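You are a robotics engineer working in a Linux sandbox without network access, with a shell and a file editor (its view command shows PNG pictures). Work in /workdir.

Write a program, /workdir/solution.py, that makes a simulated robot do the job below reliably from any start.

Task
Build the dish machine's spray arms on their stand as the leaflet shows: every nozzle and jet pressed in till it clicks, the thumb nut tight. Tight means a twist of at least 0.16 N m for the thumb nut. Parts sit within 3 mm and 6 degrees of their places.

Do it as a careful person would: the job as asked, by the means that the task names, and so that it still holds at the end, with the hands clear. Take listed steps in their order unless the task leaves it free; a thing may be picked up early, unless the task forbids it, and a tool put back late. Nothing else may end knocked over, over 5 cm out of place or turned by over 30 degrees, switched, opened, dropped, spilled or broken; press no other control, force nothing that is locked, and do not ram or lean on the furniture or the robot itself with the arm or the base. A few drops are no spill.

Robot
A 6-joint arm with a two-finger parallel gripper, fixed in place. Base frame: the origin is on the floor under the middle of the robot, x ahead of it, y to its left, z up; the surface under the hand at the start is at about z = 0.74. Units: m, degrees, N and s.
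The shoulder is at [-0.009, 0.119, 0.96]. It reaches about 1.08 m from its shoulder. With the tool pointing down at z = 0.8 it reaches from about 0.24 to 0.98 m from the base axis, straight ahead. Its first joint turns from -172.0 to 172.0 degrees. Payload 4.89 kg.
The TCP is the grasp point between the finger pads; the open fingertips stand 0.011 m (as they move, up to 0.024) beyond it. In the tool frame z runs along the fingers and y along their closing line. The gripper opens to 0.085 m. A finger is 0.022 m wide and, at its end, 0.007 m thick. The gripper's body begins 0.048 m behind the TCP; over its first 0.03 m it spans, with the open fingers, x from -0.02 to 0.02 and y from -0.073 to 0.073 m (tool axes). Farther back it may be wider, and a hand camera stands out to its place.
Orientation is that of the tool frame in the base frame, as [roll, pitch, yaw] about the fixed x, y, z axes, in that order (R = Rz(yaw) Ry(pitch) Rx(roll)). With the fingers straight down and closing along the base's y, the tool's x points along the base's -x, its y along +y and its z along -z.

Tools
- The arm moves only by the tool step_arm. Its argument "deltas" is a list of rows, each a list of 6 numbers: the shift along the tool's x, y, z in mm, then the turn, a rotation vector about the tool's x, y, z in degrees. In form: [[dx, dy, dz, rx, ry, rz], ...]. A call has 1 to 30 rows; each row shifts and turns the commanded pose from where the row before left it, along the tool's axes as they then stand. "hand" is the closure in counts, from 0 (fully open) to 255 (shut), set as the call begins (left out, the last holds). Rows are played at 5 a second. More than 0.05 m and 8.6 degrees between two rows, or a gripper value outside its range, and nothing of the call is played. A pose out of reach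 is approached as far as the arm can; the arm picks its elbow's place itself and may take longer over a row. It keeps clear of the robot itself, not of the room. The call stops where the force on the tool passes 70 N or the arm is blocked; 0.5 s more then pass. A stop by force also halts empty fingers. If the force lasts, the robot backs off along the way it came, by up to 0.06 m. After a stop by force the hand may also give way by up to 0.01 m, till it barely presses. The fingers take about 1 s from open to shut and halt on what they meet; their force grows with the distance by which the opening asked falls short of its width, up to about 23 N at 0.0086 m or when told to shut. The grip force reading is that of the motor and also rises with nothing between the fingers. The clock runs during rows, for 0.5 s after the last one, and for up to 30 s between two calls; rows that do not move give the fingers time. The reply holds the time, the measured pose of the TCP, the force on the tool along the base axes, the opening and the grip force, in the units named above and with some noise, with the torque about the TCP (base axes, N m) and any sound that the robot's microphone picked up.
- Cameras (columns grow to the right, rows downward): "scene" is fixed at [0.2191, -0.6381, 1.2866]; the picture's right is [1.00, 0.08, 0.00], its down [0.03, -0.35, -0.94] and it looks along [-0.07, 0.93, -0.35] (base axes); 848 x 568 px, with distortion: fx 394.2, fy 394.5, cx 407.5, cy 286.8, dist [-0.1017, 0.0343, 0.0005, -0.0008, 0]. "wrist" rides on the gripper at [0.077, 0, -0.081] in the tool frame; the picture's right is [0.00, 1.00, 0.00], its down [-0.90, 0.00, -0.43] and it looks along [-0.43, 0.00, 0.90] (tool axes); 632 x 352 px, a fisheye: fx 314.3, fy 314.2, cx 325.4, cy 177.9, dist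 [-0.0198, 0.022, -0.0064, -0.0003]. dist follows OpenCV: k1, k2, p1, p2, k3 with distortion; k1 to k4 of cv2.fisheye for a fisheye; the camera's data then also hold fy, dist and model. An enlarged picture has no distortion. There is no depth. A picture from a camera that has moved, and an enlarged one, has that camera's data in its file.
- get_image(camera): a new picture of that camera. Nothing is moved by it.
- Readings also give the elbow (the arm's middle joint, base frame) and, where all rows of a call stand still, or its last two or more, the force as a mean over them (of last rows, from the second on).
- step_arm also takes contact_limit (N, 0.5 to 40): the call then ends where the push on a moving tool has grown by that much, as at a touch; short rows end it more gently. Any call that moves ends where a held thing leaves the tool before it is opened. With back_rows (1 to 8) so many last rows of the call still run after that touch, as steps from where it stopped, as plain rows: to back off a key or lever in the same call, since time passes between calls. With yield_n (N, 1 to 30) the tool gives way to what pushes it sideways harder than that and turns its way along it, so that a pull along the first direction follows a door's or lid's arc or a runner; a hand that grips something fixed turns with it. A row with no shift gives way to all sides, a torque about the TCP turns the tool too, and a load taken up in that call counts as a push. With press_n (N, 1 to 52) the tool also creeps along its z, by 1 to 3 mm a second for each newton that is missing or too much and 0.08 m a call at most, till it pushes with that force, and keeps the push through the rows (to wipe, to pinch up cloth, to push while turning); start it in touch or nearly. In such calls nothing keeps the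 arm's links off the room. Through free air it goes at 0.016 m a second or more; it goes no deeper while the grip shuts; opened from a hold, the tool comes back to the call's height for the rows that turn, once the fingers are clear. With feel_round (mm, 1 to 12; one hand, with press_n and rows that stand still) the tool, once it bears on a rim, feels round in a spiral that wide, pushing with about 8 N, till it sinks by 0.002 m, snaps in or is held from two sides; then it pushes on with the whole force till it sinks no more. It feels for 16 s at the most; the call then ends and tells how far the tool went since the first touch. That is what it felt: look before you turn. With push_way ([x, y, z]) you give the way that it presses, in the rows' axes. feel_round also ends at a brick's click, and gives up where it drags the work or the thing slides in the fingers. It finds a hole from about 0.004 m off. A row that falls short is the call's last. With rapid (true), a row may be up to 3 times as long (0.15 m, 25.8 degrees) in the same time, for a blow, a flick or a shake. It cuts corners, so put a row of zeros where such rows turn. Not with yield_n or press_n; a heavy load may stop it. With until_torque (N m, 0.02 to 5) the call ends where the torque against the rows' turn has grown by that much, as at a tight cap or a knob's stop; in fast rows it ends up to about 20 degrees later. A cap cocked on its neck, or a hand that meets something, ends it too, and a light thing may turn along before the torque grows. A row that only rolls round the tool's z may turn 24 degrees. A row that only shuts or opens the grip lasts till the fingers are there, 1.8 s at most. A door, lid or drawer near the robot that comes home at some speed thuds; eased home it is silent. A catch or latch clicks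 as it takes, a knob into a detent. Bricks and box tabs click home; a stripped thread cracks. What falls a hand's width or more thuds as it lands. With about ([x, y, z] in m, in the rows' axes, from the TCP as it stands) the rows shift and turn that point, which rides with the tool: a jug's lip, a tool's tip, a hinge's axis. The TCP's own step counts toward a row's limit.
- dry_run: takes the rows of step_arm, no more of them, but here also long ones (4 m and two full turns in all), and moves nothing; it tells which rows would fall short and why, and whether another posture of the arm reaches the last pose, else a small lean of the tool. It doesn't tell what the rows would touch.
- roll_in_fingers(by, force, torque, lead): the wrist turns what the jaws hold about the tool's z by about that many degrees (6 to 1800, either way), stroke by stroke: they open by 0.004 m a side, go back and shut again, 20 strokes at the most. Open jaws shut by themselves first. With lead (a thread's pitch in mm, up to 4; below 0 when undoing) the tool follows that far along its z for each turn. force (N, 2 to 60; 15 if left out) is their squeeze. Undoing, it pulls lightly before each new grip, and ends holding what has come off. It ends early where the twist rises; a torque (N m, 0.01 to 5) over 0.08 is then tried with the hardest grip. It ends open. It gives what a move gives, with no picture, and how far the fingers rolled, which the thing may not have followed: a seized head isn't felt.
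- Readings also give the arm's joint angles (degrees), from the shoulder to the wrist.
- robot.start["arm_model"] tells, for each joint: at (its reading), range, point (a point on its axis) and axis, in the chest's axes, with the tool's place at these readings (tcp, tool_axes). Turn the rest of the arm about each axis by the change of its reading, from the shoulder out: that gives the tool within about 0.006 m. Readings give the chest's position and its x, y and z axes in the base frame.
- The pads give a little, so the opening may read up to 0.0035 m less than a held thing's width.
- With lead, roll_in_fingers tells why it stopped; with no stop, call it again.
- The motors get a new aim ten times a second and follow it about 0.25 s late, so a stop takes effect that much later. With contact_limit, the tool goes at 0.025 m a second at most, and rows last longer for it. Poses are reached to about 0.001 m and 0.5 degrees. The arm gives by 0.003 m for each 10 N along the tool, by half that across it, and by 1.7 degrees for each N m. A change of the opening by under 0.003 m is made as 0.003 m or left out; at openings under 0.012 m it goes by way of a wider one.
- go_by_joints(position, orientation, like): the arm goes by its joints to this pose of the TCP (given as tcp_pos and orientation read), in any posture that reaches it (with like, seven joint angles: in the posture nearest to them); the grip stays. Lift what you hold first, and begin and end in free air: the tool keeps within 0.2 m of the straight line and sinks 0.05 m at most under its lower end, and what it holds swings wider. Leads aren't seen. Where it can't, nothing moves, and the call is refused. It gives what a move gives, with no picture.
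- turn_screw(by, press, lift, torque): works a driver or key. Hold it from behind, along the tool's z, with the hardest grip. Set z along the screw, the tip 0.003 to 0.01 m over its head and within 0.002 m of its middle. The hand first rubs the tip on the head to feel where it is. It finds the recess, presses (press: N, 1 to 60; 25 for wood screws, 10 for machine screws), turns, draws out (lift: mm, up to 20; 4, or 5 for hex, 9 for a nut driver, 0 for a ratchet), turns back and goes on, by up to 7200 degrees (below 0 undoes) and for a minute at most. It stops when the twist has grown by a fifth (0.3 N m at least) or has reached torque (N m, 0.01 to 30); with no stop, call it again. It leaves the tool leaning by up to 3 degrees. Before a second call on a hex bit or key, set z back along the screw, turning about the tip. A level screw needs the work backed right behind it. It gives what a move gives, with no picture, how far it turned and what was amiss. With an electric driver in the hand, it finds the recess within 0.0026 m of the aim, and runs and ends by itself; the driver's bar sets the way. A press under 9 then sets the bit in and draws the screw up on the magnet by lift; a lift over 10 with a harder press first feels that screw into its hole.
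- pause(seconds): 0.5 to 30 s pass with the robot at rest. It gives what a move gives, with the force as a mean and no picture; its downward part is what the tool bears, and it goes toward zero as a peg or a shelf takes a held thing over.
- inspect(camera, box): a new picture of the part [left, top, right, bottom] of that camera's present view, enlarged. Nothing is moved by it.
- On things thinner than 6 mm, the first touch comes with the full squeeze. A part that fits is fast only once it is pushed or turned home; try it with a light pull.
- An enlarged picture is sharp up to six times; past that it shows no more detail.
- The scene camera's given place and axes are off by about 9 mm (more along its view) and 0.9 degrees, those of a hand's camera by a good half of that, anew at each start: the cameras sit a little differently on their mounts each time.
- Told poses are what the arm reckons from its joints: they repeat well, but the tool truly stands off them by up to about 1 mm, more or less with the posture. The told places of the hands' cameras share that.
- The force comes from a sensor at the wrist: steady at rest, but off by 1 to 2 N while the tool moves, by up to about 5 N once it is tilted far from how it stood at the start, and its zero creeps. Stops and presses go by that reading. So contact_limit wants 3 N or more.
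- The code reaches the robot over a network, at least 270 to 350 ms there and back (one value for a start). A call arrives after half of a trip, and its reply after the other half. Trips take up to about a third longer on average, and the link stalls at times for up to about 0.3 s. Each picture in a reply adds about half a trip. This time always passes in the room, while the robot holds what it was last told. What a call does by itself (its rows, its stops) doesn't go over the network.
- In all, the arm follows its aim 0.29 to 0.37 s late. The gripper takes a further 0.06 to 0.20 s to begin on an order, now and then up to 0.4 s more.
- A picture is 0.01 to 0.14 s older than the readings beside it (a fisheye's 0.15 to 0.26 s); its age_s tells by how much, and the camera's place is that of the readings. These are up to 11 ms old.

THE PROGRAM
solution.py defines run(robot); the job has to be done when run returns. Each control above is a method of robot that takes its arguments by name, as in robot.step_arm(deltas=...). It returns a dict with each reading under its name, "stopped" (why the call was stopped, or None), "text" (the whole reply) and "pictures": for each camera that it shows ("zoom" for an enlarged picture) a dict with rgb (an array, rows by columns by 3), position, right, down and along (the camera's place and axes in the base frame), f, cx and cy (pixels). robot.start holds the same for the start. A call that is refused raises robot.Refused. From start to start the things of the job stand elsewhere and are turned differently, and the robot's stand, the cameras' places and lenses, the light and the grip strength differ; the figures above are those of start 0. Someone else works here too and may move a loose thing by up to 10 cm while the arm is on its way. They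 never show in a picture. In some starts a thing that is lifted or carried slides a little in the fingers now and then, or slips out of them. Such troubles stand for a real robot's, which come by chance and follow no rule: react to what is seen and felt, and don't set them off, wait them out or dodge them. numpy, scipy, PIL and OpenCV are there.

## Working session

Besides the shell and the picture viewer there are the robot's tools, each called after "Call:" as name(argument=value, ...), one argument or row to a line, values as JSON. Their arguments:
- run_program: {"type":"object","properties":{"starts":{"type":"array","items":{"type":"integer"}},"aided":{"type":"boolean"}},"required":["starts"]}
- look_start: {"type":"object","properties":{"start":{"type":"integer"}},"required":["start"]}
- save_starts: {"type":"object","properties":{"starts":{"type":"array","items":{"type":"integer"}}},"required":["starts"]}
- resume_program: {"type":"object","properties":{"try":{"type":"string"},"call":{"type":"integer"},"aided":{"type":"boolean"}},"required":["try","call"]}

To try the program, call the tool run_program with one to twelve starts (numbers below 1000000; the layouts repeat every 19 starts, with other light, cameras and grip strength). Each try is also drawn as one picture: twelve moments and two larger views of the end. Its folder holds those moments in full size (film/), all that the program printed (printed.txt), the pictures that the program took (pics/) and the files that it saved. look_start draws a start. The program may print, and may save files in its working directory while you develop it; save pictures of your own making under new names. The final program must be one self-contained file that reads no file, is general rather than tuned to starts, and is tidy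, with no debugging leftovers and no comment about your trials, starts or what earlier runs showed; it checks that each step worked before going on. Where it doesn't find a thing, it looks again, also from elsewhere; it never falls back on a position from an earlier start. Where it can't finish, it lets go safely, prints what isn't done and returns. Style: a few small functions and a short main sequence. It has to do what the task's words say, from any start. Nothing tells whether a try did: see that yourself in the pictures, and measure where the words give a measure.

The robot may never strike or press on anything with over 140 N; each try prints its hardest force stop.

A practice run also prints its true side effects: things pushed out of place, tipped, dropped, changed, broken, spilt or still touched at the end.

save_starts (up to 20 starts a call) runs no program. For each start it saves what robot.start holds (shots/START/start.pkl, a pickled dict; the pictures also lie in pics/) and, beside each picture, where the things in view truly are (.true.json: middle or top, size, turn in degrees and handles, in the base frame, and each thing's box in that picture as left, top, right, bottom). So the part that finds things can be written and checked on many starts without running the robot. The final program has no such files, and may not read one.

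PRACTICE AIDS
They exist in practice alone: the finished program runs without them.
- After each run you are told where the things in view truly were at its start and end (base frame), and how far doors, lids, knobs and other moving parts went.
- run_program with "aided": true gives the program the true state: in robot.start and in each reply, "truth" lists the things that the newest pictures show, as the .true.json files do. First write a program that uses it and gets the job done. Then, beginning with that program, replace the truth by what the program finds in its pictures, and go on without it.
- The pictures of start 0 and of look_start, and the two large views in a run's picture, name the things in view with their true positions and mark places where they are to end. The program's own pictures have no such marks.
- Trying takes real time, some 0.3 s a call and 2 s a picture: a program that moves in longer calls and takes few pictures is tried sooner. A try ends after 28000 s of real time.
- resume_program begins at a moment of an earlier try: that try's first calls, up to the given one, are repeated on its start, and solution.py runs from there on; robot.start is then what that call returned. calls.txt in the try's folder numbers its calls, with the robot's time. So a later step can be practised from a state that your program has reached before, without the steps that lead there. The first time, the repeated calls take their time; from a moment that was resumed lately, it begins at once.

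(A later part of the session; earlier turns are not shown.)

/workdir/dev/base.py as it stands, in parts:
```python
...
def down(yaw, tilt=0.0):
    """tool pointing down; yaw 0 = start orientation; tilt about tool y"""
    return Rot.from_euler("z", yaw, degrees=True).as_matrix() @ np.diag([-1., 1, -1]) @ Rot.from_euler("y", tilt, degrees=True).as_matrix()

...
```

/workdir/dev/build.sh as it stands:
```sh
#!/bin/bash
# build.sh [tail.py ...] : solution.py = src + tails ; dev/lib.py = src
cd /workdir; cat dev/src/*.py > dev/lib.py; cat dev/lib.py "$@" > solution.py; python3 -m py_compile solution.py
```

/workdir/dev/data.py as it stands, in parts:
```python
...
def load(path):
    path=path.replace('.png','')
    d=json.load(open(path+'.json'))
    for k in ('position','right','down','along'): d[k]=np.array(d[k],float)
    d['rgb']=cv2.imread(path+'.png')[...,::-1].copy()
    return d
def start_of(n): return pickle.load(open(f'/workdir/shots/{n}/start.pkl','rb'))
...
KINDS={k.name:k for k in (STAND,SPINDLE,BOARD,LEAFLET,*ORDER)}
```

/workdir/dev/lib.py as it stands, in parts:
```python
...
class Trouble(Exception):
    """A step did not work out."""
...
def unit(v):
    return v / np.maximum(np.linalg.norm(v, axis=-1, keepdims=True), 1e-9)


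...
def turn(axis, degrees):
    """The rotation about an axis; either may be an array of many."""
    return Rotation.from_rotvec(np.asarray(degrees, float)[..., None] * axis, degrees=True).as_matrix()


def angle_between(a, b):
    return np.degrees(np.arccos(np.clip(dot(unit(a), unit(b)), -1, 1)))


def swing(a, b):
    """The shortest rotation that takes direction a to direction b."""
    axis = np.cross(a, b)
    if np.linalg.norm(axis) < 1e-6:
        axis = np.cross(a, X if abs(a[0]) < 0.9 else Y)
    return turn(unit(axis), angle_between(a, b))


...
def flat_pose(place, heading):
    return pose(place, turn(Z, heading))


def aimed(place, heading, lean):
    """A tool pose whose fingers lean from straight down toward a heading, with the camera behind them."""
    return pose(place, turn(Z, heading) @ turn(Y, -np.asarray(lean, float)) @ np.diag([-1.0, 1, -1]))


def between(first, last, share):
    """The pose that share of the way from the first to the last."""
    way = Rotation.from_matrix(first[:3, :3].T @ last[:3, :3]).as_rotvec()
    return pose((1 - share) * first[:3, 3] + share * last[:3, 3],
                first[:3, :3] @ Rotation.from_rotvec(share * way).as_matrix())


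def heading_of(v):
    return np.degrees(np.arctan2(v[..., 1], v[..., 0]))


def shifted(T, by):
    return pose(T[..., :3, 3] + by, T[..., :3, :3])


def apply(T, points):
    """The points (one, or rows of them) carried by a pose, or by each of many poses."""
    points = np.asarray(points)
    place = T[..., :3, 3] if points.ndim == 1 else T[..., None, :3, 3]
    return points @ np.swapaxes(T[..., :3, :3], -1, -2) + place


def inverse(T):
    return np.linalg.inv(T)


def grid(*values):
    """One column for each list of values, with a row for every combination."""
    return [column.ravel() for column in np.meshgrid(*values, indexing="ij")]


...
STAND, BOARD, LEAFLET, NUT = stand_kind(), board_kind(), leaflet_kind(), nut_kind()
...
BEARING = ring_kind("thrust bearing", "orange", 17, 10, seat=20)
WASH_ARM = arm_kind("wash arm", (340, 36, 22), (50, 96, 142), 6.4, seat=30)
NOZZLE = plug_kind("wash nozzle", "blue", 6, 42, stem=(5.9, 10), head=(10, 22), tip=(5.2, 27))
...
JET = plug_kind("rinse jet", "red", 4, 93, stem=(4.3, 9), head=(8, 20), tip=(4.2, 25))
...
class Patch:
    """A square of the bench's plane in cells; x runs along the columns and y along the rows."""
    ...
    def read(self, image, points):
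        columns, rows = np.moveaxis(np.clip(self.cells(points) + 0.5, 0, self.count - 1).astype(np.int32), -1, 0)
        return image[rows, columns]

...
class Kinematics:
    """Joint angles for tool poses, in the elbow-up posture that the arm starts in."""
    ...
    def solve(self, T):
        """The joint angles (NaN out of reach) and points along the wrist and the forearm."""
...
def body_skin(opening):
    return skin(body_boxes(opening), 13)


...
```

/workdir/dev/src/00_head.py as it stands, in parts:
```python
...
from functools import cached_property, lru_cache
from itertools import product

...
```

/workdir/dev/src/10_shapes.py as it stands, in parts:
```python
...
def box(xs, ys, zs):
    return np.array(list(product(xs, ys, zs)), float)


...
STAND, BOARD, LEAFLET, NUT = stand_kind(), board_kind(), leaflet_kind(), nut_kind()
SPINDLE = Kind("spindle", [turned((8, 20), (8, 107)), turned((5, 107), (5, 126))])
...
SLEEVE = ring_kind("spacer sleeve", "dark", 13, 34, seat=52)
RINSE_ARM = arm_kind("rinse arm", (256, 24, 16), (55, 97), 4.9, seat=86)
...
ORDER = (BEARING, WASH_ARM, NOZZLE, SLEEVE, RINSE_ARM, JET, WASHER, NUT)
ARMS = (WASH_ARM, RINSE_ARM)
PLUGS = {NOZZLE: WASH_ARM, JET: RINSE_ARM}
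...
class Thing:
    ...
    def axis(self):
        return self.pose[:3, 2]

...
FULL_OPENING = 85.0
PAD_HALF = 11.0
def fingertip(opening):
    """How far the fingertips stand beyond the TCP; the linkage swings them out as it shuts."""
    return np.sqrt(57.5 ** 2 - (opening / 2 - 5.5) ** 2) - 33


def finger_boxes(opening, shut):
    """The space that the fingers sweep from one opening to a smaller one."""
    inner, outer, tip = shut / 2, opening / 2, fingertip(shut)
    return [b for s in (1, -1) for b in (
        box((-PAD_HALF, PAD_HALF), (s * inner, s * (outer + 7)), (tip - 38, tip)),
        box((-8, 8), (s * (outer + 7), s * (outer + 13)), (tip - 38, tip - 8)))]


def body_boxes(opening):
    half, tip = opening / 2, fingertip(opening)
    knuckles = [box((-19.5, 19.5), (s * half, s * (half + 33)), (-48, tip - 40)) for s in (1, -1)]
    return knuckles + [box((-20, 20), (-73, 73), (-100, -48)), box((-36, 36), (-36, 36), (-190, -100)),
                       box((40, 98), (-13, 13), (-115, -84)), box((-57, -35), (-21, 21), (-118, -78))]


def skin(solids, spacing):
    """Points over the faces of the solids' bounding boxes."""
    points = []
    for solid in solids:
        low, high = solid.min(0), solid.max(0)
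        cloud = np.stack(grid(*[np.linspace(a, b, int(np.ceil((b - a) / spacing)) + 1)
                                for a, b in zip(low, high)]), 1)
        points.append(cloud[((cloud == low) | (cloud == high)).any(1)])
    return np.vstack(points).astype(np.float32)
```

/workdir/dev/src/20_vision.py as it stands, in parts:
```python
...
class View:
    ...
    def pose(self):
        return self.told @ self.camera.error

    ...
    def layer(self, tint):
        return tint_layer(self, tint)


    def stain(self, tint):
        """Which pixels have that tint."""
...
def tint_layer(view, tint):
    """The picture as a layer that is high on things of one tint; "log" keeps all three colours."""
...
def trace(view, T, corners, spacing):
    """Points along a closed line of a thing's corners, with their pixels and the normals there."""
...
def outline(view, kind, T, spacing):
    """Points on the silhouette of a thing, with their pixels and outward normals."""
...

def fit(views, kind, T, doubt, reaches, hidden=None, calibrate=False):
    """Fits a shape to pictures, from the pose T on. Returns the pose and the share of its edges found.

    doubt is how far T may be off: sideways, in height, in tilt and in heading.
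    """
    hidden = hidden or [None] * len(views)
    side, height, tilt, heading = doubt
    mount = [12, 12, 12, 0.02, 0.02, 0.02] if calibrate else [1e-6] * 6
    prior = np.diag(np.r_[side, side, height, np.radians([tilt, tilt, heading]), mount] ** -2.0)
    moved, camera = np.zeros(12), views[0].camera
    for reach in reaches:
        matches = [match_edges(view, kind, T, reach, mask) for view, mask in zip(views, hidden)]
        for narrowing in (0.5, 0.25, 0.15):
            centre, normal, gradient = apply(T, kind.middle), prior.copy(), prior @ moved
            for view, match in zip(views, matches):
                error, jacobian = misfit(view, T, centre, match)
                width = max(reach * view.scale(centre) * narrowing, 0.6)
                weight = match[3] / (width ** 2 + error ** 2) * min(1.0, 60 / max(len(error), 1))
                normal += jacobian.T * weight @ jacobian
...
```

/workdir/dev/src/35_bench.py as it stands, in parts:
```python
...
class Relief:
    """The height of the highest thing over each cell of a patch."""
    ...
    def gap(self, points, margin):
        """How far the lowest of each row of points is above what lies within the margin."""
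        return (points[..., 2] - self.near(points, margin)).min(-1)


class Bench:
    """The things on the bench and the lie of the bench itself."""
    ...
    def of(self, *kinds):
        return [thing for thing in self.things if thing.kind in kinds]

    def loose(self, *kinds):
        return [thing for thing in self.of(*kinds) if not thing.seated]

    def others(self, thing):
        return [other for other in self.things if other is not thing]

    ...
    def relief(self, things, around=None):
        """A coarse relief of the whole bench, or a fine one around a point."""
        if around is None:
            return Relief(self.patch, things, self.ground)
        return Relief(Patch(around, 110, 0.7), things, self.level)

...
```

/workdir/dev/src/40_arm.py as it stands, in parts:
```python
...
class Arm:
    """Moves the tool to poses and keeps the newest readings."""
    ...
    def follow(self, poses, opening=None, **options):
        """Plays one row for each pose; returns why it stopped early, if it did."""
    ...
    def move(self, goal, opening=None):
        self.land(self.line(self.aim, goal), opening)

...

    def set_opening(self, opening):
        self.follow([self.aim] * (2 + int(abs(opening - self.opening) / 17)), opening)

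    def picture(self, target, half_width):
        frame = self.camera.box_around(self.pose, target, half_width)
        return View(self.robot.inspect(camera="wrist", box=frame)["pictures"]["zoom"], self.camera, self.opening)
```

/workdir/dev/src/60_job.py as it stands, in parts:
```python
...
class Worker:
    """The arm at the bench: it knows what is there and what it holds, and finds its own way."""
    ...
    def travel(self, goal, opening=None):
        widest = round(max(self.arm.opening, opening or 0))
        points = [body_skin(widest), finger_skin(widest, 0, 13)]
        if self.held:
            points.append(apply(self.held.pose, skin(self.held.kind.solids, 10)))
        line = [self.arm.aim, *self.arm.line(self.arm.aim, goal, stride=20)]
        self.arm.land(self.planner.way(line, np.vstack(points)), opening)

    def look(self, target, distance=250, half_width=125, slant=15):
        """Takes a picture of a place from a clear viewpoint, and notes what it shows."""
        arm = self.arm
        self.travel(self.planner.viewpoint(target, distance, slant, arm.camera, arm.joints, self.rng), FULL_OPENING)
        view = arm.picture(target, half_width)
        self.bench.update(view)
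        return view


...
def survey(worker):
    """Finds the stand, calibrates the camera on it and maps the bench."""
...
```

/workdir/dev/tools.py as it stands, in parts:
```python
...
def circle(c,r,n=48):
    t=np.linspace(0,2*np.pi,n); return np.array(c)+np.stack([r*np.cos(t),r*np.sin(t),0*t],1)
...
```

```bash
cd /workdir && python3 - <<'EOF'
import re
p='dev/src/10_shapes.py'; s=open(p).read()
old=s[s.index('def finger_boxes'):s.index('def skin(')]
new='''def finger_boxes(opening, shut):
    """The space that the fingers sweep from one opening to a smaller one."""
    inner, outer, tip = shut / 2, opening / 2, fingertip(shut)
    return [b for s in (1, -1) for b in (
        box((-PAD_HALF, PAD_HALF), (s * inner, s * (outer + 7)), (tip - 38, tip)),
        box((-8, 8), (s * (outer + 7), s * (outer + 13)), (tip - 38, tip - 8)),
        box((-19.5, 19.5), (s * inner, s * (outer + 33)), (-48, tip - 38)))]


BODY_BOXES = [box((-20, 20), (-73, 73), (-100, -48)), box((-36, 36), (-36, 36), (-190, -100)),
              box((40, 98), (-13, 13), (-115, -84)), box((-57, -35), (-21, 21), (-118, -78))]


'''
s=s.replace(old,new); open(p,'w').write(s)

p='dev/src/20_vision.py'; s=open(p).read()
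s=s.replace('''def fit(views, kind, T, doubt, reaches, hidden=None, calibrate=False):
    """Fits a shape to pictures, from the pose T on. Returns the pose and the share of its edges found.

    doubt is how far T may be off: sideways, in height, in tilt and in heading.
    """''','''def fit(views, kind, T, doubt, reaches, hidden=None, up=Z, calibrate=False):
    """Fits a shape to pictures, from the pose T on. Returns the pose and the share of its edges found.

    doubt is how far T may be off: across and along the direction up, in tilt from it and in heading about it.
    """''')
s=s.replace('''    moved, camera = np.zeros(12), views[0].camera
''','''    axes = np.kron(np.eye(4), swing(Z, up))
    prior, moved, camera = axes @ prior @ axes.T, np.zeros(12), views[0].camera
''')
s=s.replace('''        return tint_layer(self, tint)


    def stain''','''        return tint_layer(self, tint)

    def stain''')
open(p,'w').write(s)
EOF
cat > dev/src/50_plan.py <<'EOF'
# ---------------------------------------------------------------- planning

LINK_RADIUS = 50
BODY_SKIN = skin(BODY_BOXES, 13)
HOVER = 45
STEEPEST_LEAN = 58


@lru_cache
def finger_skin(opening, shut, spacing):
    return skin(finger_boxes(opening, shut), spacing)


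def hand_skin(opening):
    return np.vstack([BODY_SKIN, finger_skin(round(opening), 0, 13)])


def in_batches(measure, tools):
    return np.concatenate([np.zeros(0)] + [measure(tools[i:i + 300].astype(np.float32))
                                           for i in range(0, len(tools), 300)])


def lean_of(tools):
    return angle_between(tools[..., :3, 2], -Z)


class Planner:
    """Judges tool poses against what is known of the bench."""

    def __init__(self, kinematics, bench):
        self.kinematics, self.bench = kinematics, bench

    def slack(self, tools):
        """The degrees left in the joints' ranges; negative out of reach or near the robot's own column."""
        joints, links = self.kinematics.solve(tools)
        apart = np.linalg.norm(links[..., :4, :2] - self.kinematics.base[:2], axis=-1).min(-1) > 230
        return np.where(apart, self.kinematics.slack(joints), -1.0)

    def strain(self, tools, headroom):
        """A cost for poses that are awkward there or that much higher up; infinite out of reach."""
        slack = np.minimum(self.slack(tools), self.slack(shifted(tools, headroom * Z)))
        cost = np.maximum(20 - slack, 0) / 4 + np.maximum(lean_of(tools) - 45, 0) / 4
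        return np.where((slack > 3) & (lean_of(tools) < STEEPEST_LEAN), cost, np.inf)

    def rise(self, tools, points, relief, margin):
        """How far each pose must rise for the arm's links and these points of the tool to keep a margin."""
        def measure(batch):
            links = relief.gap(self.kinematics.solve(batch)[1], LINK_RADIUS + margin) - LINK_RADIUS
            return margin - np.minimum(relief.gap(apply(batch, points), margin), links)
        return in_batches(measure, tools)

    def airspace(self):
        """The relief to travel over: nowhere lower than a loose part that may have been put there."""
        relief = self.bench.relief(self.bench.things)
        relief.heights = np.maximum(relief.heights, self.bench.level + 28)
        return relief

    def way(self, line, points):
        """Lifts a close-set line of poses over what is under it; returns the poses to play."""
        line = np.array(line)
        needed = line[:, 2, 3] + np.maximum(self.rise(line, points, self.airspace(), 14), 0)
        steps = np.abs(np.subtract.outer(np.arange(len(line)), np.arange(len(line))))
        lifted = line.copy()
        lifted[:, 2, 3] = (needed - 12 * np.maximum(steps - 2, 0)).max(1)
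        if np.isnan(self.kinematics.solve(lifted)[0]).any():
            raise Trouble("no clear way is within reach")
        end = shifted(line[-1], (needed[-1] - line[-1, 2, 3]) * Z)
        poses = [line[0]]
        for target in [lifted[0], *lifted[:-1:2], lifted[-1], lifted[-1], end]:
            count = int(np.linalg.norm(target[:3, 3] - poses[-1][:3, 3]) / 46) + 1
            poses += [between(poses[-1], target, (i + 1) / count) for i in range(count)]
        return poses[1:]

    def viewpoint(self, target, distance, slant, camera, joints, rng):
        """A clear pose from which the camera sees the target at about that slant from straight down."""
        headings, leans, gazes = grid(np.arange(-150, 151, 30), (-25, -10, 5, 20, 35), (3, 14, 25))
        headings = headings + heading_of(target)
        rays = aimed(target, headings, leans + gazes)[:, :3, 2]
        tools = aimed(target - distance * rays, headings, leans) @ pose(-camera.on_tool[:3, 3])
        relief = self.airspace()
        clear = (self.slack(tools) > 8) & (self.rise(tools, hand_skin(FULL_OPENING), relief, 14) <= 0)
        if not clear.any():
            raise Trouble("there is no clear viewpoint")
        sight = target - np.arange(56, 160, 8)[:, None] * rays[:, None]
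        effort = np.abs(self.kinematics.solve(tools)[0] - joints).max(1)
        cost = np.abs(np.abs(leans + gazes) - slant) + effort / 8 + 40 * (relief.gap(sight, 14) < 0)
        return tools[np.argmin(np.where(clear, cost + rng.uniform(0, 5, len(cost)), np.inf))]


EOF
cat > dev/src/55_grip.py <<'EOF'
class Site:
    """The surroundings of a place where the fingers have to work."""

    def __init__(self, planner, things, around):
        self.planner, self.coarse = planner, planner.bench.relief(things)
        self.fine = planner.bench.relief(things, around)

    def finger_rise(self, tools, opening, shut, margin):
        points = finger_skin(opening, shut, 4)
        return 1.0 - in_batches(lambda batch: self.fine.gap(apply(batch, points), margin), tools)

    def body_rise(self, tools):
        return self.planner.rise(tools, BODY_SKIN, self.coarse, 7)


class Berth(Site):
    """A place for a part, with the poses that the part may take there."""

    def __init__(self, planner, things, kind, poses, headroom=HOVER, short=0.5):
        super().__init__(planner, things, apply(poses[0], kind.middle))
        self.kind, self.poses, self.headroom, self.short = kind, poses, headroom, short

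    def best(self, held):
        """For a part held so: the cost of its best pose here, that pose, and how far short the hand stops."""
        tools = self.poses @ inverse(held)
        cost = self.planner.strain(tools, self.headroom)
        if self.kind is NUT and self.headroom > HOVER:
            cost[lean_of(tools) > 6] = np.inf
        poses, tools, cost = (column[np.isfinite(cost)] for column in (self.poses, tools, cost))
        if not len(poses):
            return np.inf, None, 0
        width = self.kind.width
        short, roomy = (np.maximum(self.finger_rise(tools, width + 8, width, margin), 0) for margin in (1.5, 4))
        cost += np.where((short > self.short) | (self.body_rise(tools) > short), np.inf, short / 2 + 3 * (roomy > short))
        return cost.min(), poses[cost.argmin()], short[cost.argmin()]


def pad_cover(kind, held):
    """The mm of a part's side that lie between the pads, for each of its poses in the tool's frame."""
    along = np.arange(-84, 85, 6) if kind in ARMS else [0]
    x, z = grid(along, np.arange(kind.band[0] + 0.25, kind.band[1], 0.5))
    points = apply(held, np.c_[x, 0 * x, z]).reshape(len(held), len(along), len(z) // len(along), 3)
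    inside = (np.abs(points[..., 0]) < PAD_HALF - 1) & (points[..., 2] < fingertip(kind.width) - 0.5)
    return inside.sum(-1).max(-1) / 2


def upward(tools):
    """The steepest way up along the pads."""
    return unit(Z - tools[:, 2:3, 1] * tools[:, :3, 1])


def rough_grips(thing):
    """Tool poses that pinch a part's sides from every direction and reach as deep as is of use."""
    kind, up = thing.kind, thing.pose[2, :3]
    length = kind.band[1] - kind.band[0]
    if abs(up[2]) < 0.7:
        spins, shifts, depth = heading_of(up) + np.array([0, 180]), np.arange(-24, 25, 1.5), kind.width / 2
    else:
        spins = np.arange(0, 360, 360 / kind.faces) if kind.faces else heading_of(up) + np.arange(0, 360, 15)
        shifts, depth = np.arange(-2, 3) * 4, min(length, 16) - length / 2
    spin, slant, shift = grid(spins, np.arange(-180, 180, 7.5), np.arange(-60, 61, 10) if kind in ARMS else shifts)
    tools = thing.pose @ aimed(kind.middle, spin, slant)
    tools = shifted(tools, shift[:, None] * np.cross(tools[:, :3, 1], upward(tools)) - depth * upward(tools))
    return tools[lean_of(tools) < STEEPEST_LEAN] @ pose(-fingertip(kind.width) * Z)


def grip_cost(thing, tools):
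    """Prefers grips that cover much of the part near its middle, with the camera looking along its axis."""
    kind, held = thing.kind, inverse(tools) @ thing.pose
    cover, middle = pad_cover(kind, held), apply(held, kind.middle)
    slant = np.degrees(np.arctan2(held[:, 0, 2], np.abs(held[:, 2, 2])))
    cost = np.maximum(min(kind.band[1] - kind.band[0] - 3, 12) - cover, 0) + np.abs(middle[:, 0]) / 8
    cost += np.abs(slant - (0 if kind is NUT else 30)) / (40 if kind in PLUGS else 8)
    if kind in PLUGS:
        corners = apply(inverse(held), box((-PAD_HALF, PAD_HALF), (0,), (fingertip(kind.width),)))
        cost += np.maximum(kind.band[0] - corners[..., 2].min(1) - 2, 0)
    return np.where(cover >= 3.5, cost, np.inf)


@dataclass
class Grip:
    tool: np.ndarray
    opening: float
    cost: float


def clear_grips(planner, things, thing):
    """The grips on a part that touch nothing else, best first."""
    site, width = Site(planner, [other for other in things if other is not thing], thing.middle), thing.kind.width
    site.coarse, grips = planner.bench.relief(things), []
    rough = rough_grips(thing)
    rough = rough[np.isfinite(planner.strain(rough, HOVER))]
    for room, margin, penalty in ((5, 3, 0), (3, 1.5, 3)):
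        rise = site.finger_rise(rough, width + 2 * room, width, margin)
        tools = shifted(rough, upward(rough) * (np.maximum(rise, 0) / upward(rough)[:, 2])[:, None])[rise < 25]
        cost = grip_cost(thing, tools) + planner.strain(tools, HOVER) + penalty
        tools, cost = tools[np.isfinite(cost)], cost[np.isfinite(cost)]
        clear = (site.body_rise(tools) <= 0) & (site.finger_rise(tools, width + 2 * room, width, margin) < 0.3)
        grips += [Grip(tool, width + 2 * room, value) for tool, value in zip(tools[clear], cost[clear])]
    return sorted(grips, key=lambda grip: grip.cost)


def choose_grip(grips, thing, berth):
    """The best of the grips with which the part can also be put in the berth; None if there is none."""
    best, least = None, np.inf
    for grip in grips[:150]:
        if grip.cost < least - 1:
            cost = grip.cost + berth.best(inverse(grip.tool) @ thing.pose)[0]
            if cost < least:
                best, least = Grip(grip.tool, grip.opening, cost), cost
    return best


def seats(bench, kind):
    """The poses in which the things of one kind are to end."""
    carrier = PLUGS.get(kind, kind)
    base = bench.stand @ flat_pose(carrier.seat * Z, 90 if carrier is RINSE_ARM else 0)
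    if kind not in PLUGS:
        return [base]
    base = next((thing.pose for thing in bench.of(carrier) if thing.seated), base)
    return [base @ pose((x, 0, kind.seat - carrier.seat)) for x in sorted(carrier.holes, key=abs)]


def seat_berth(planner, things, kind, seat):
    poses = seat @ flat_pose((0, 0, 0), np.arange(0, 360, 180 if kind in ARMS else 15))
    if kind is SLEEVE:
        poses = np.vstack([poses, poses @ pose(kind.height * Z, turn(X, 180))])
    if kind in PLUGS:
        return Berth(planner, things, kind, poses, short=5)
    return Berth(planner, things, kind, poses, headroom=SPINDLE.height - kind.seat + HOVER)


EOF
python3 - <<'EOF'
p='/workdir/dev/src/35_bench.py'; s=open(p).read()
s=s.replace("Relief(Patch(around, 110, 0.7), things, self.level)","Relief(Patch(around, 140, 0.75), things, self.level)")
open(p,'w').write(s)
p='/workdir/dev/src/60_job.py'; s=open(p).read()
s=s.replace('''        widest = round(max(self.arm.opening, opening or 0))
        points = [body_skin(widest), finger_skin(widest, 0, 13)]
''','''        """Goes to the goal, or to the lowest pose above it that is well clear of everything."""
        points = [hand_skin(max(self.arm.opening, opening or 0))]
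''')
open(p,'w').write(s)
EOF
dev/build.sh
cat > dev/t_grip.py <<'EOF'
import sys,time; sys.path.insert(0,'/workdir/dev')
from data import *
def bench_from(f):
    e,g,top,ground,th=pickle.load(open(f,'rb'))
    things=[Thing(KINDS[a],b) for a,b in th]
    b=Bench(things[0]); b.top,b.ground,b.things=top,ground,things
    return b
def describe(thing,g,berth):
    held=inverse(g.tool)@thing.pose
    c,P,short=berth.best(held); t=P@inverse(held)
    return f'cost {g.cost:.1f} open {g.opening-thing.kind.width:.0f} lean {lean_of(g.tool):.0f}{"T" if g.tool[2,0]>0 else "U"} cover {pad_cover(thing.kind,held[None])[0]} mid {np.round(apply(held,thing.kind.middle),0)} seat lean {lean_of(t):.0f}{"T" if t[2,0]>0 else "U"} short {short:.1f}'
if __name__=='__main__':
  for f in sys.argv[1:]:
    n=int(f.split('start')[-1].split('/')[0])
    b=bench_from(f); pl=Planner(Kinematics(start_of(n%19)),b)
    print(f)
    for kind in ORDER:
        for seat,thing in zip(seats(b,kind),b.loose(kind)):
            t0=time.time()
            gs=clear_grips(pl,b.things,thing); t1=time.time()
            berth=seat_berth(pl,b.others(thing),kind,seat)
            g=choose_grip(gs,thing,berth)
            print(f' {kind.name[:11]:11s} {np.round(thing.middle[:2])} n{len(gs)} t{t1-t0:.1f}+{time.time()-t1:.1f}', describe(thing,g,berth) if g else None)
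            thing.pose,thing.seated=seat,True
EOF
python3 dev/t_grip.py runs/014_start{0,13}/bench2.pkl
```

```text
runs/014_start0/bench2.pkl
 thrust bear [548. 294.] n87 t0.4+0.1 cost 5.3 open 10 lean 47T cover 4.5 mid [-10.   0.  22.] seat lean 37T short 0.0
 wash arm    [582. 526.] n444 t0.2+0.1 cost 1.4 open 10 lean 30T cover 20.0 mid [11. -0. 24.] seat lean 30T short 0.0
 wash nozzle [755. 249.] n275 t0.3+0.1 None
 wash nozzle [743. 283.] n9 t0.3+0.1 cost 9.5 open 6 lean 50T cover 7.5 mid [-0.  0. 23.] seat lean 38U short 3.2
 wash nozzle [903. 279.] n401 t0.2+0.1 None
 wash nozzle [828.   7.] n844 t0.3+0.2 cost 4.4 open 10 lean 41U cover 6.5 mid [-1.  0. 23.] seat lean 45T short 2.9
 wash nozzle [786. -48.] n824 t0.4+0.2 cost 4.8 open 10 lean 42U cover 6.0 mid [-0.  0. 24.] seat lean 45T short 2.8
 wash nozzle [638. 153.] n876 t0.4+0.2 cost 4.4 open 10 lean 45U cover 6.5 mid [-1.  0. 23.] seat lean 45T short 2.8
 spacer slee [819. 438.] n284 t0.2+0.1 None
 rinse arm   [269. 592.] n684 t0.2+0.1 cost 1.2 open 10 lean 30T cover 13.5 mid [ 9. -0. 28.] seat lean 30T short 0.0
 rinse jet   [705. 358.] n48 t0.3+0.1 None
 rinse jet   [810. 135.] n246 t0.3+0.1 None
 rinse jet   [848.  83.] n534 t0.2+0.1 cost 6.6 open 10 lean 46U cover 4.5 mid [ 3.  0. 25.] seat lean 37T short 3.6
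 rinse jet   [721.  32.] n700 t0.3+0.1 None
 top washer  [587. 136.] n667 t0.5+0.1 cost 1.1 open 10 lean 20T cover 6.5 mid [-8. -0. 21.] seat lean 30T short 0.3
 thumb nut   [919.  18.] n636 t0.2+0.1 cost 0.0 open 10 lean 2T cover 15.5 mid [ 0. -0. 17.] seat lean 0U short 0.0
runs/014_start13/bench2.pkl
 thrust bear [626. 201.] n996 t0.6+0.1 cost 2.0 open 10 lean 40T cover 7.5 mid [-8. -0. 21.] seat lean 38T short 0.0
 wash arm    [287. 345.] n394 t0.2+0.1 cost 1.4 open 10 lean 30T cover 20.0 mid [11. -0. 24.] seat lean 30T short 0.0
 wash nozzle [511. 148.] n0 t0.2+0.0 None
 wash nozzle [516.  41.] n202 t0.2+0.1 None
 wash nozzle [726. 156.] n586 t0.4+0.3 cost 7.0 open 10 lean 45T cover 5.5 mid [ 0.  0. 24.] seat lean 45U short 3.0
 wash nozzle [ 520. -122.] n749 t0.5+0.2 cost 3.5 open 10 lean 39U cover 7.5 mid [-1.  0. 23.] seat lean 45T short 3.0
 wash nozzle [ 709. -166.] n834 t0.4+0.2 cost 4.5 open 10 lean 45U cover 6.5 mid [-1. -0. 23.] seat lean 45T short 3.0
 wash nozzle [858. -56.] n600 t0.3+0.1 None
 spacer slee [ 785. -114.] n2692 t0.9+0.1 cost 0.1 open 10 lean 26T cover 15.5 mid [-0.  0. 25.] seat lean 30T short 0.0
 rinse arm   [112. 452.] n534 t0.3+0.1 cost 3.1 open 10 lean 30T cover 13.0 mid [ 1.  0. 22.] seat lean 30T short 0.0
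 rinse jet   [451.  72.] n0 t0.4+0.0 None
 rinse jet   [707. 216.] n498 t0.5+0.1 None
 rinse jet   [501.  -0.] n584 t0.4+0.2 None
 rinse jet   [545. -15.] n162 t0.4+0.2 None
 top washer  [435.  10.] n337 t0.5+0.1 cost 1.1 open 10 lean 39T cover 6.0 mid [-9. -0. 22.] seat lean 30T short 0.0
 thumb nut   [902.  45.] n700 t0.4+0.1 cost 0.0 open 10 lean 1U cover 15.5 mid [-0.  0. 17.] seat lean 0T short 0.0
```

```bash
cd /workdir && cat > /tmp/t1.py <<'EOF'
import sys; sys.path.insert(0,'/workdir/dev')
from t_grip import *
for f in sys.argv[1:]:
    n=int(f.split('start')[-1].split('/')[0])
    b=bench_from(f); pl=Planner(Kinematics(start_of(n%19)),b)
    for thing in b.loose(NOZZLE,JET):
        gs=clear_grips(pl,b.things,thing)
        rough=rough_grips(thing)
        def sl(t): return angle_between(t[...,:3,2],-thing.axis)
        ok=np.isfinite(pl.strain(rough,HOVER))
        print(thing.kind.name,np.round(thing.middle[:2]),'r',int(np.linalg.norm(thing.middle[:2])),'tip dir rel',int((heading_of(thing.axis)-heading_of(thing.middle)+180)%360-180),'reach min slant',np.round(sl(rough[ok]).min()) if ok.any() else None,'clear min slant',np.round(min(sl(g.tool) for g in gs)) if gs else None)
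EOF
python3 /tmp/t1.py runs/014_start{0,13}/bench2.pkl
```

```text
rinse jet [705. 358.] r 790 tip dir rel 2 reach min slant 52.0 clear min slant 52.0
wash nozzle [755. 249.] r 794 tip dir rel 91 reach min slant 37.0 clear min slant 60.0
wash nozzle [743. 283.] r 794 tip dir rel -86 reach min slant 30.0 clear min slant 38.0
wash nozzle [903. 279.] r 945 tip dir rel 67 reach min slant 75.0 clear min slant 75.0
rinse jet [810. 135.] r 821 tip dir rel 120 reach min slant 38.0 clear min slant 38.0
wash nozzle [828.   7.] r 828 tip dir rel -128 reach min slant 30.0 clear min slant 30.0
wash nozzle [786. -48.] r 787 tip dir rel -120 reach min slant 30.0 clear min slant 30.0
wash nozzle [638. 153.] r 656 tip dir rel 144 reach min slant 38.0 clear min slant 38.0
rinse jet [848.  83.] r 851 tip dir rel 140 reach min slant 30.0 clear min slant 30.0
rinse jet [721.  32.] r 722 tip dir rel 147 reach min slant 37.0 clear min slant 37.0
wash nozzle [511. 148.] r 532 tip dir rel -129 reach min slant 37.0 clear min slant 60.0
wash nozzle [516.  41.] r 517 tip dir rel 167 reach min slant 60.0 clear min slant 60.0
rinse jet [451.  72.] r 456 tip dir rel -167 reach min slant 75.0 clear min slant 90.0
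wash nozzle [726. 156.] r 742 tip dir rel -131 reach min slant 38.0 clear min slant 38.0
rinse jet [707. 216.] r 739 tip dir rel 96 reach min slant 38.0 clear min slant 75.0
rinse jet [501.  -0.] r 500 tip dir rel 137 reach min slant 37.0 clear min slant 53.0
wash nozzle [ 520. -122.] r 533 tip dir rel 48 reach min slant 30.0 clear min slant 30.0
wash nozzle [ 709. -166.] r 727 tip dir rel -138 reach min slant 38.0 clear min slant 38.0
wash nozzle [858. -56.] r 859 tip dir rel 0 reach min slant 67.0 clear min slant 67.0
rinse jet [545. -15.] r 545 tip dir rel 144 reach min slant 52.0 clear min slant 68.0
```

```bash
cd /workdir && python3 - <<'EOF'
p='/workdir/dev/src/50_plan.py'; s=open(p).read()
s=s.replace("STEEPEST_LEAN = 58","STEEPEST_LEAN = 72").replace("np.maximum(lean_of(tools) - 45, 0) / 4","np.maximum(lean_of(tools) - 45, 0) / 8")
open(p,'w').write(s)
p='/workdir/dev/src/55_grip.py'; s=open(p).read()
old=s[s.index('def choose_grip'):s.index('def seats')]
new='''def choose_grip(grips, thing, berth):
    """The best of the grips with which the part can also be put in the berth; None if there is none."""
    best, least = None, np.inf
    fitting = (grip for grip in grips if lean_of(berth.poses @ inverse(thing.pose) @ grip.tool).min() < berth.steepest)
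    for grip in islice(fitting, 150):
        if grip.cost < least - 1:
            cost = grip.cost + berth.best(inverse(grip.tool) @ thing.pose)[0]
            if cost < least:
                best, least = Grip(grip.tool, grip.opening, cost), cost
    return best


'''
s=s.replace(old,new)
s=s.replace('''headroom=HOVER, short=0.5):
        super().__init__(planner, things, apply(poses[0], kind.middle))
        self.kind, self.poses, self.headroom, self.short = kind, poses, headroom, short
''','''headroom=HOVER, short=0.5, steepest=STEEPEST_LEAN):
        super().__init__(planner, things, apply(poses[0], kind.middle))
        self.kind, self.poses, self.headroom, self.short, self.steepest = kind, poses, headroom, short, steepest
''')
s=s.replace('''        cost = self.planner.strain(tools, self.headroom)
        if self.kind is NUT and self.headroom > HOVER:
            cost[lean_of(tools) > 6] = np.inf
''','''        cost = np.where(lean_of(tools) < self.steepest, self.planner.strain(tools, self.headroom), np.inf)
''')
s=s.replace("headroom=SPINDLE.height - kind.seat + HOVER)","SPINDLE.height - kind.seat + HOVER, steepest=6 if kind is NUT else 50)")
open(p,'w').write(s)
p='/workdir/dev/src/00_head.py'; s=open(p).read()
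s=s.replace("from itertools import product","from itertools import islice, product")
open(p,'w').write(s)
EOF
dev/build.sh; python3 dev/t_grip.py runs/014_start{0,13}/bench2.pkl | grep -E "nozzle|jet"
```

```text
 wash nozzle [755. 249.] n275 t0.3+0.0 None
 wash nozzle [743. 283.] n9 t0.2+0.1 cost 8.8 open 6 lean 50T cover 7.5 mid [-0.  0. 23.] seat lean 38U short 3.2
 wash nozzle [903. 279.] n401 t0.2+0.0 None
 wash nozzle [828.   7.] n846 t0.3+0.1 cost 4.1 open 10 lean 26U cover 9.0 mid [-4. -0. 22.] seat lean 60T short 1.8
 wash nozzle [786. -48.] n824 t0.3+0.1 cost 4.6 open 10 lean 19U cover 9.0 mid [-7.  0. 22.] seat lean 67T short 0.0
 wash nozzle [638. 153.] n886 t0.3+0.1 cost 4.4 open 10 lean 45U cover 6.5 mid [-1.  0. 23.] seat lean 45T short 2.8
 rinse jet   [705. 358.] n48 t0.2+0.1 cost 8.9 open 10 lean 22T cover 9.0 mid [ 2. -0. 23.] seat lean 68U short 4.3
 rinse jet   [810. 135.] n246 t0.2+0.2 None
 rinse jet   [848.  83.] n534 t0.3+0.1 cost 6.4 open 10 lean 46U cover 4.5 mid [ 3.  0. 25.] seat lean 37T short 3.6
 rinse jet   [721.  32.] n740 t0.3+0.2 cost 8.0 open 10 lean 22U cover 5.5 mid [-3. -0. 24.] seat lean 67T short 2.7
 wash nozzle [511. 148.] n0 t0.2+0.0 None
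 wash nozzle [516.  41.] n202 t0.1+0.1 cost 6.1 open 10 lean 24U cover 8.5 mid [-6.  0. 23.] seat lean 67T short 0.7
 wash nozzle [726. 156.] n586 t0.3+0.1 cost 4.9 open 10 lean 23U cover 9.0 mid [-6.  0. 23.] seat lean 67T short 0.9
 wash nozzle [ 520. -122.] n775 t0.3+0.1 cost 3.5 open 10 lean 39U cover 7.5 mid [-1.  0. 23.] seat lean 45T short 3.0
 wash nozzle [ 709. -166.] n864 t0.3+0.1 cost 4.5 open 10 lean 45U cover 6.5 mid [-1. -0. 23.] seat lean 45T short 3.0
 wash nozzle [858. -56.] n600 t0.3+0.3 None
 rinse jet   [451.  72.] n0 t0.2+0.0 None
 rinse jet   [707. 216.] n498 t0.3+0.0 None
 rinse jet   [501.  -0.] n584 t0.3+0.1 cost 8.8 open 10 lean 23T cover 7.5 mid [ 4. -0. 23.] seat lean 68U short 3.0
 rinse jet   [545. -15.] n162 t0.2+0.1 None
```

```bash
cd /workdir && cat > dev/src/70_handle.py <<'EOF'
# ---------------------------------------------------------------- handling one part

def plan_grip(worker, thing, berth, like=None):
    """The best grip on a part for that berth, keeping near the tool pose that is given; None if none is clear."""
    grips = clear_grips(worker.planner, worker.bench.things, thing)
    if like is not None:
        for grip in grips:
            grip.cost += Rotation.from_matrix(like[:3, :3].T @ grip.tool[:3, :3]).magnitude() * 10
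    return choose_grip(sorted(grips, key=lambda grip: grip.cost), thing, berth)


def measure_again(worker, thing, first):
    """Measures a part in a picture from where the hand is, together with an earlier view of it."""
    kind, others = thing.kind, worker.bench.others(thing)
    views = [first, worker.arm.picture(thing.middle, 170 if kind in ARMS else 45)]
    hidden = [view.cover(others, thing.middle[2]) for view in views]
    doubt = (2, 1.5, 1, 1) if kind in ARMS else (2, 1.5, 1 if kind is NUT else 8, 8)
    if fit(views[1:], kind, thing.pose, doubt, (3, 2, 1.2), hidden[1:])[1] < 0.4:
        raise Trouble(f"the {kind.name} is not where it was")
    thing.pose, _ = fit(views, kind, thing.pose, doubt, (3, 2, 1.2, 1), hidden)


def take(worker, thing, berth, grip, view):
    """Grips a part that the view has just shown, and lifts it."""
    arm, kind = worker.arm, thing.kind
    worker.travel(shifted(grip.tool, HOVER * Z), FULL_OPENING)
    measure_again(worker, thing, view)
    grip = plan_grip(worker, thing, berth, like=grip.tool)
    if not grip:
        raise Trouble(f"there is no room to grip the {kind.name}")
    worker.travel(shifted(grip.tool, 25 * Z), grip.opening)
    if arm.descend(grip.tool) > 2.5:
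        raise Trouble(f"the fingers met something over the {kind.name}")
    arm.set_opening(0)
    held = inverse(arm.pose) @ thing.pose
    worker.held = Thing(kind, shifted(held, -apply(held, kind.middle)[1] * Y))
    worker.bench.things.remove(thing)
    worker.check_hold()
    arm.move(shifted(arm.pose, 30 * Z))
    measure_in_hand(worker)


def measure_in_hand(worker):
    """Finds how the part sits between the fingers; returns the picture."""
    arm, held = worker.arm, worker.held
    worker.check_hold()
    view = arm.picture(apply(arm.pose, held.middle), 120 if held.kind in ARMS else 45)
    T, support = fit([view], held.kind, view.tool @ held.pose, (2, 1, 1, 4), (3, 2, 1.2, 0.8), up=view.tool[:3, 1])
    held.pose, held.quality = inverse(view.tool) @ T, support
    return view


EOF
python3 - <<'EOF'
p='/workdir/dev/src/40_arm.py'; s=open(p).read()
s=s.replace('''    def set_opening(self, opening):''','''    def descend(self, goal, limit=6):
        """Lowers the tool to the goal by feel; returns how many mm short of it something was met."""
        way = goal[:3, 3] - self.aim[:3, 3]
        count = int(np.linalg.norm(way) / 4) + 1
        met = self.follow([between(self.aim, goal, (i + 1) / count) for i in range(count)], contact_limit=limit)
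        return max(self.pose[2, 3] - goal[2, 3], 0) if met else 0.0

    def set_opening(self, opening):''')
open(p,'w').write(s)
p='/workdir/dev/src/60_job.py'; s=open(p).read()
s=s.replace('''    def look(self, target''','''    def check_hold(self):
        kind = self.held.kind
        if not kind.width - 4.5 < self.arm.opening < kind.width + 2.5:
            raise Trouble(f"the {kind.name} is not in the fingers")

    def look(self, target''')
open(p,'w').write(s)
EOF
cat > dev/tails/log.py <<'EOF'


import pickle, time, re
np.set_printoptions(precision=1, suppress=True, linewidth=200)
_call = Arm.call
CALLS = [0]
VERBOSE = [False]


def _logged(self, control, **a):
    before = self.aim
    r = _call(self, control, **a)
    CALLS[0] += 1
    rd = self.reading
    if VERBOSE[0] or r:
        opts = {k: v for k, v in a.items() if k != "deltas"}
        print(f"  [{CALLS[0]}] {control} n{len(a.get('deltas', []))} {opts} pos {self.pose[:3, 3]} F {np.array(rd['wrist_force'])} T {np.round(rd['torque'], 2).tolist()} w {self.opening:.1f} stop {r}")
    extra = [l for l in rd["text"].split("\n") if not re.match(r"(clock|tcp_pos|orientation|wrist_force|torque|gripper_|joint angles|elbow|chest)", l)]
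    if extra and (VERBOSE[0] or any("ound" in l or "click" in l for l in extra)):
        print("     text:", " | ".join(extra)[:400])
    return r


Arm.call = _logged
_picture = Arm.picture


def _pic(self, *a):
    v = _picture(self, *a)
    CALLS[0] += 1
    v.name = CALLS[0]
    return v


Arm.picture = _pic


def show(name, view, things):
    s = 1
    im = view.rgb[..., ::-1].copy()
    for t in things:
        if t.kind.tint:
            for u, v in outline(view, t.kind, t.pose, 6)[1]:
                cv2.circle(im, (int(u * 16), int(v * 16)), 14, (0, 255, 0), -1, cv2.LINE_AA, 4)
        for m in t.kind.marks:
            for u, v in trace(view, t.pose, m, 6)[1]:
                if abs(u) < 2000 and abs(v) < 2000:
                    cv2.circle(im, (int(u * 16), int(v * 16)), 14, (255, 0, 255), -1, cv2.LINE_AA, 4)
    cv2.imwrite(f"o_{CALLS[0]:03d}_{name}.png", im)


def rv(T):
    return Rotation.from_matrix(T[:3, :3]).as_rotvec(degrees=True)
EOF
cat > dev/tails/exp1.py <<'EOF'


def run(robot):
    w = Worker(robot)
    survey(w)
    arm, bench = w.arm, w.bench
    for kind in (BEARING, WASH_ARM, NOZZLE):
        seat = seats(bench, kind)[-1]
        for thing in bench.loose(kind)[::-1]:
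            view = w.look(thing.middle, *((330, 220) if kind in ARMS else (230, 90)))
            berth = seat_berth(w.planner, bench.others(thing), kind, seat)
            grip = plan_grip(w, thing, berth)
            if grip:
                break
        print(kind.name, thing.middle, thing.axis * 100, "grip", grip.cost, lean_of(grip.tool))
        VERBOSE[0] = True
        expected = inverse(grip.tool) @ thing.pose
        take(w, thing, berth, grip, view)
        print("held", w.held.middle, w.held.axis * 100, w.held.quality, "planned", apply(expected, kind.middle), expected[:3, 2] * 100)
        cost, goal, short = berth.best(w.held.pose)
        entry = (10 if kind in PLUGS else SPINDLE.height - kind.seat)
        w.travel(shifted(goal @ inverse(w.held.pose), (entry + 10) * Z))
        view = measure_in_hand(w)
        print("held", w.held.middle, w.held.axis * 100, w.held.quality)
        show(kind.name, view, [Thing(kind, view.tool @ w.held.pose)] + bench.of(STAND) + [t for t in bench.things if t.seated])
        tool = goal @ inverse(w.held.pose)
        arm.move(shifted(tool, (entry + 4) * Z))
        print("aim", tool[:3, 3], "rot err", rv(inverse(tool) @ arm.pose) * 10)
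        left = arm.descend(shifted(tool, (short - 0.5) * Z))
        print("left", left, "short", short)
        view = measure_in_hand(w)
        print("held", w.held.middle, w.held.axis * 100, w.held.quality)
        show(kind.name, view, [Thing(kind, view.tool @ w.held.pose)])
        if left > 8:
            down = (arm.pose[:3, :3].T @ -Z).tolist()
            arm.follow([arm.aim] * 3, press_n=10, feel_round=3, push_way=down)
            arm.follow([arm.pose])
            left = arm.descend(shifted(tool, (short - 0.5) * Z))
            print("left", left)
        arm.set_opening(kind.width + 8)
        w.held = None
        thing.pose, thing.seated = goal, True
        bench.things.append(thing)
        arm.move(shifted(arm.pose, 25 * Z))
        show(kind.name, arm.picture(thing.middle, 45), [thing])
        VERBOSE[0] = False
    top = aimed(apply(goal, Z * kind.height) + Z * fingertip(0), heading_of(seat[:3, 0]) + 90, 0)
    if w.planner.slack(top) < 10:
        top = top @ flat_pose((0, 0, 0), 180)
    w.travel(shifted(top, 15 * Z), 0)
    VERBOSE[0] = True
    print("top", top[:3, 3])
    show("over", arm.picture(thing.middle, 45), [thing])
    arm.descend(shifted(top, -2 * Z), 4)
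    for n in (5, 8, 12, 16, 20, 25, 30, 35):
        arm.follow([arm.aim] * 5, press_n=n)
    arm.move(shifted(arm.pose, 25 * Z))
    show("after", arm.picture(thing.middle, 45), [thing])
EOF
dev/build.sh dev/tails/log.py dev/tails/exp1.py
```

```text
(no output)
```

Call:
run_program(
  starts=[0],
)

```text
start 0: the program crashed; ended at 210 s after 91 calls; force stops 0; side effects: none; picture: runs/015_start0/film.png
truly, at the start (base frame, m): wash arm middle [0.582, 0.525, 0.751], turned -16.0 degrees; rinse arm middle [0.269, 0.591, 0.748], turned -135.0 degrees; thrust bearing middle [0.547, 0.293, 0.748], turned 2.0 degrees; spacer sleeve middle [0.813, 0.435, 0.757], turned 3.0 degrees; top washer middle [0.587, 0.135, 0.744], turned -27.0 degrees; wash nozzle middle [0.742, 0.285, 0.75], turned 115.0 degrees; wash nozzle middle [0.788, -0.046, 0.75], turned 56.0 degrees; wash nozzle middle [0.83, 0.009, 0.75], turned 51.0 degrees; wash nozzle middle [0.903, 0.276, 0.75], turned -95.0 degrees; wash nozzle middle [0.64, 0.152, 0.75], turned -23.0 degrees; wash nozzle middle [0.756, 0.245, 0.75], turned -70.0 degrees; rinse jet middle [0.723, 0.03, 0.756], turned 62.0 degrees; rinse jet middle [0.704, 0.355, 0.748], turned -150.0 degrees; rinse jet middle [0.849, 0.082, 0.756], turned 56.0 degrees; rinse jet middle [0.812, 0.133, 0.756], turned -140.0 degrees; thumb nut middle [0.919, 0.017, 0.749], turned -94.0 degrees
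truly, at the end (base frame, m): wash arm middle [0.58, 0.368, 0.781], turned -45.0 degrees; rinse arm middle [0.269, 0.591, 0.748], turned -135.0 degrees; thrust bearing middle [0.58, 0.367, 0.765], turned 156.0 degrees; spacer sleeve middle [0.813, 0.435, 0.757], turned 3.0 degrees; top washer middle [0.587, 0.135, 0.744], turned -27.0 degrees; wash nozzle middle [0.742, 0.285, 0.75], turned 115.0 degrees; wash nozzle middle [0.788, -0.046, 0.75], turned 56.0 degrees; wash nozzle middle [0.83, 0.009, 0.75], turned 51.0 degrees; wash nozzle middle [0.903, 0.276, 0.75], turned -95.0 degrees; wash nozzle middle [0.679, 0.269, 0.795], turned -41.0 degrees; wash nozzle middle [0.756, 0.245, 0.75], turned -70.0 degrees; rinse jet middle [0.723, 0.03, 0.756], turned 62.0 degrees; rinse jet middle [0.704, 0.355, 0.748], turned -150.0 degrees; rinse jet middle [0.849, 0.082, 0.756], turned 56.0 degrees; rinse jet middle [0.812, 0.133, 0.756], turned -140.0 degrees; thumb nut middle [0.919, 0.017, 0.749], turned -94.0 degrees
0.0 stop None
     text: mean force: [-0.64, -0.23, 4.37] | joints allow a turn about the tool's z of: [20.0, -320.0]
  [84] step_arm n5 {'press_n': 8} pos [681.5 268.1 837.7] F [-1.  -0.5  8.2] T [0.03, 0.11, 0.03] w 0.0 stop None
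     text: mean force: [-0.99, -0.41, 7.6] | joints allow a turn about the tool's z of: [20.0, -320.0]
  [85] step_arm n5 {'press_n': 12} pos [681.  268.  837.1] F [-0.6 -0.5 10.8] T [0.04, 0.03, 0.02] w 0.0 stop None
     text: mean force: [-0.68, -0.59, 10.49] | joints allow a turn about the tool's z of: [20.0, -320.0]
  [86] step_arm n5 {'press_n': 16} pos [680.6 268.4 832.9] F [-2.6  0.4 13.3] T [-0.12, 0.19, 0.01] w 0.0 stop None
     text: mean force: [-1.73, -0.03, 12.03] | joints allow a turn about the tool's z of: [20.0, -320.0] | heard: snap
  [87] step_arm n5 {'press_n': 20} pos [680.8 268.5 832.8] F [-5.   0.  21.8] T [-0.16, 0.22, 0.0] w 0.0 stop None
     text: mean force: [-4.1, 0.9, 19.32] | joints allow a turn about the tool's z of: [20.0, -320.0]
  [88] step_arm n5 {'press_n': 25} pos [680.8 268.4 832.7] F [-5.4  1.5 24. ] T [-0.1, 0.3, 0.03] w 0.0 stop None
     text: mean force: [-5.47, 0.7, 24.05] | joints allow a turn about the tool's z of: [20.0, -320.0]
  [89] step_arm n5 {'press_n': 30} pos [680.9 268.4 832.6] F [-6.9  0.8 30.1] T [-0.06, 0.33, 0.02] w 0.0 stop None
     text: mean force: [-6.8, 1.05, 29.31] | joints allow a turn about the tool's z of: [20.0, -320.0]
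  [90] step_arm n5 {'press_n': 35} pos [681.  268.5 832.6] F [-8.  -1.  34.5] T [-0.19, 0.37, 0.0] w 0.0 stop None
     text: mean force: [-8.0, -0.87, 33.82] | joints allow a turn about the tool's z of: [20.0, -320.0]
  [91] step_arm n3 {} pos [680.8 268.5 836.2] F [-0.3  0.2 -0.7] T [-0.05, -0.04, 0.03] w 0.0 stop None
     text: joints allow a turn about the tool's z of: [20.0, -320.0]
Traceback (most recent call last):
  File "solution.py", line 1395, in run
    arm.move(shifted(arm.pose, 25 * Z))
    ~~~~~~~~^^^^^^^^^^^^^^^^^^^^^^^^^^^
  File "solution.py", line 903, in move
    self.land(self.line(self.aim, goal), opening)
    ~~~~~~~~~^^^^^^^^^^^^^^^^^^^^^^^^^^^^^^^^^^^^
  File "solution.py", line 899, in land
    raise Trouble(f"the arm did not get there ({stopped})")
<run_path>.Trouble: the arm did not get there (None)
```

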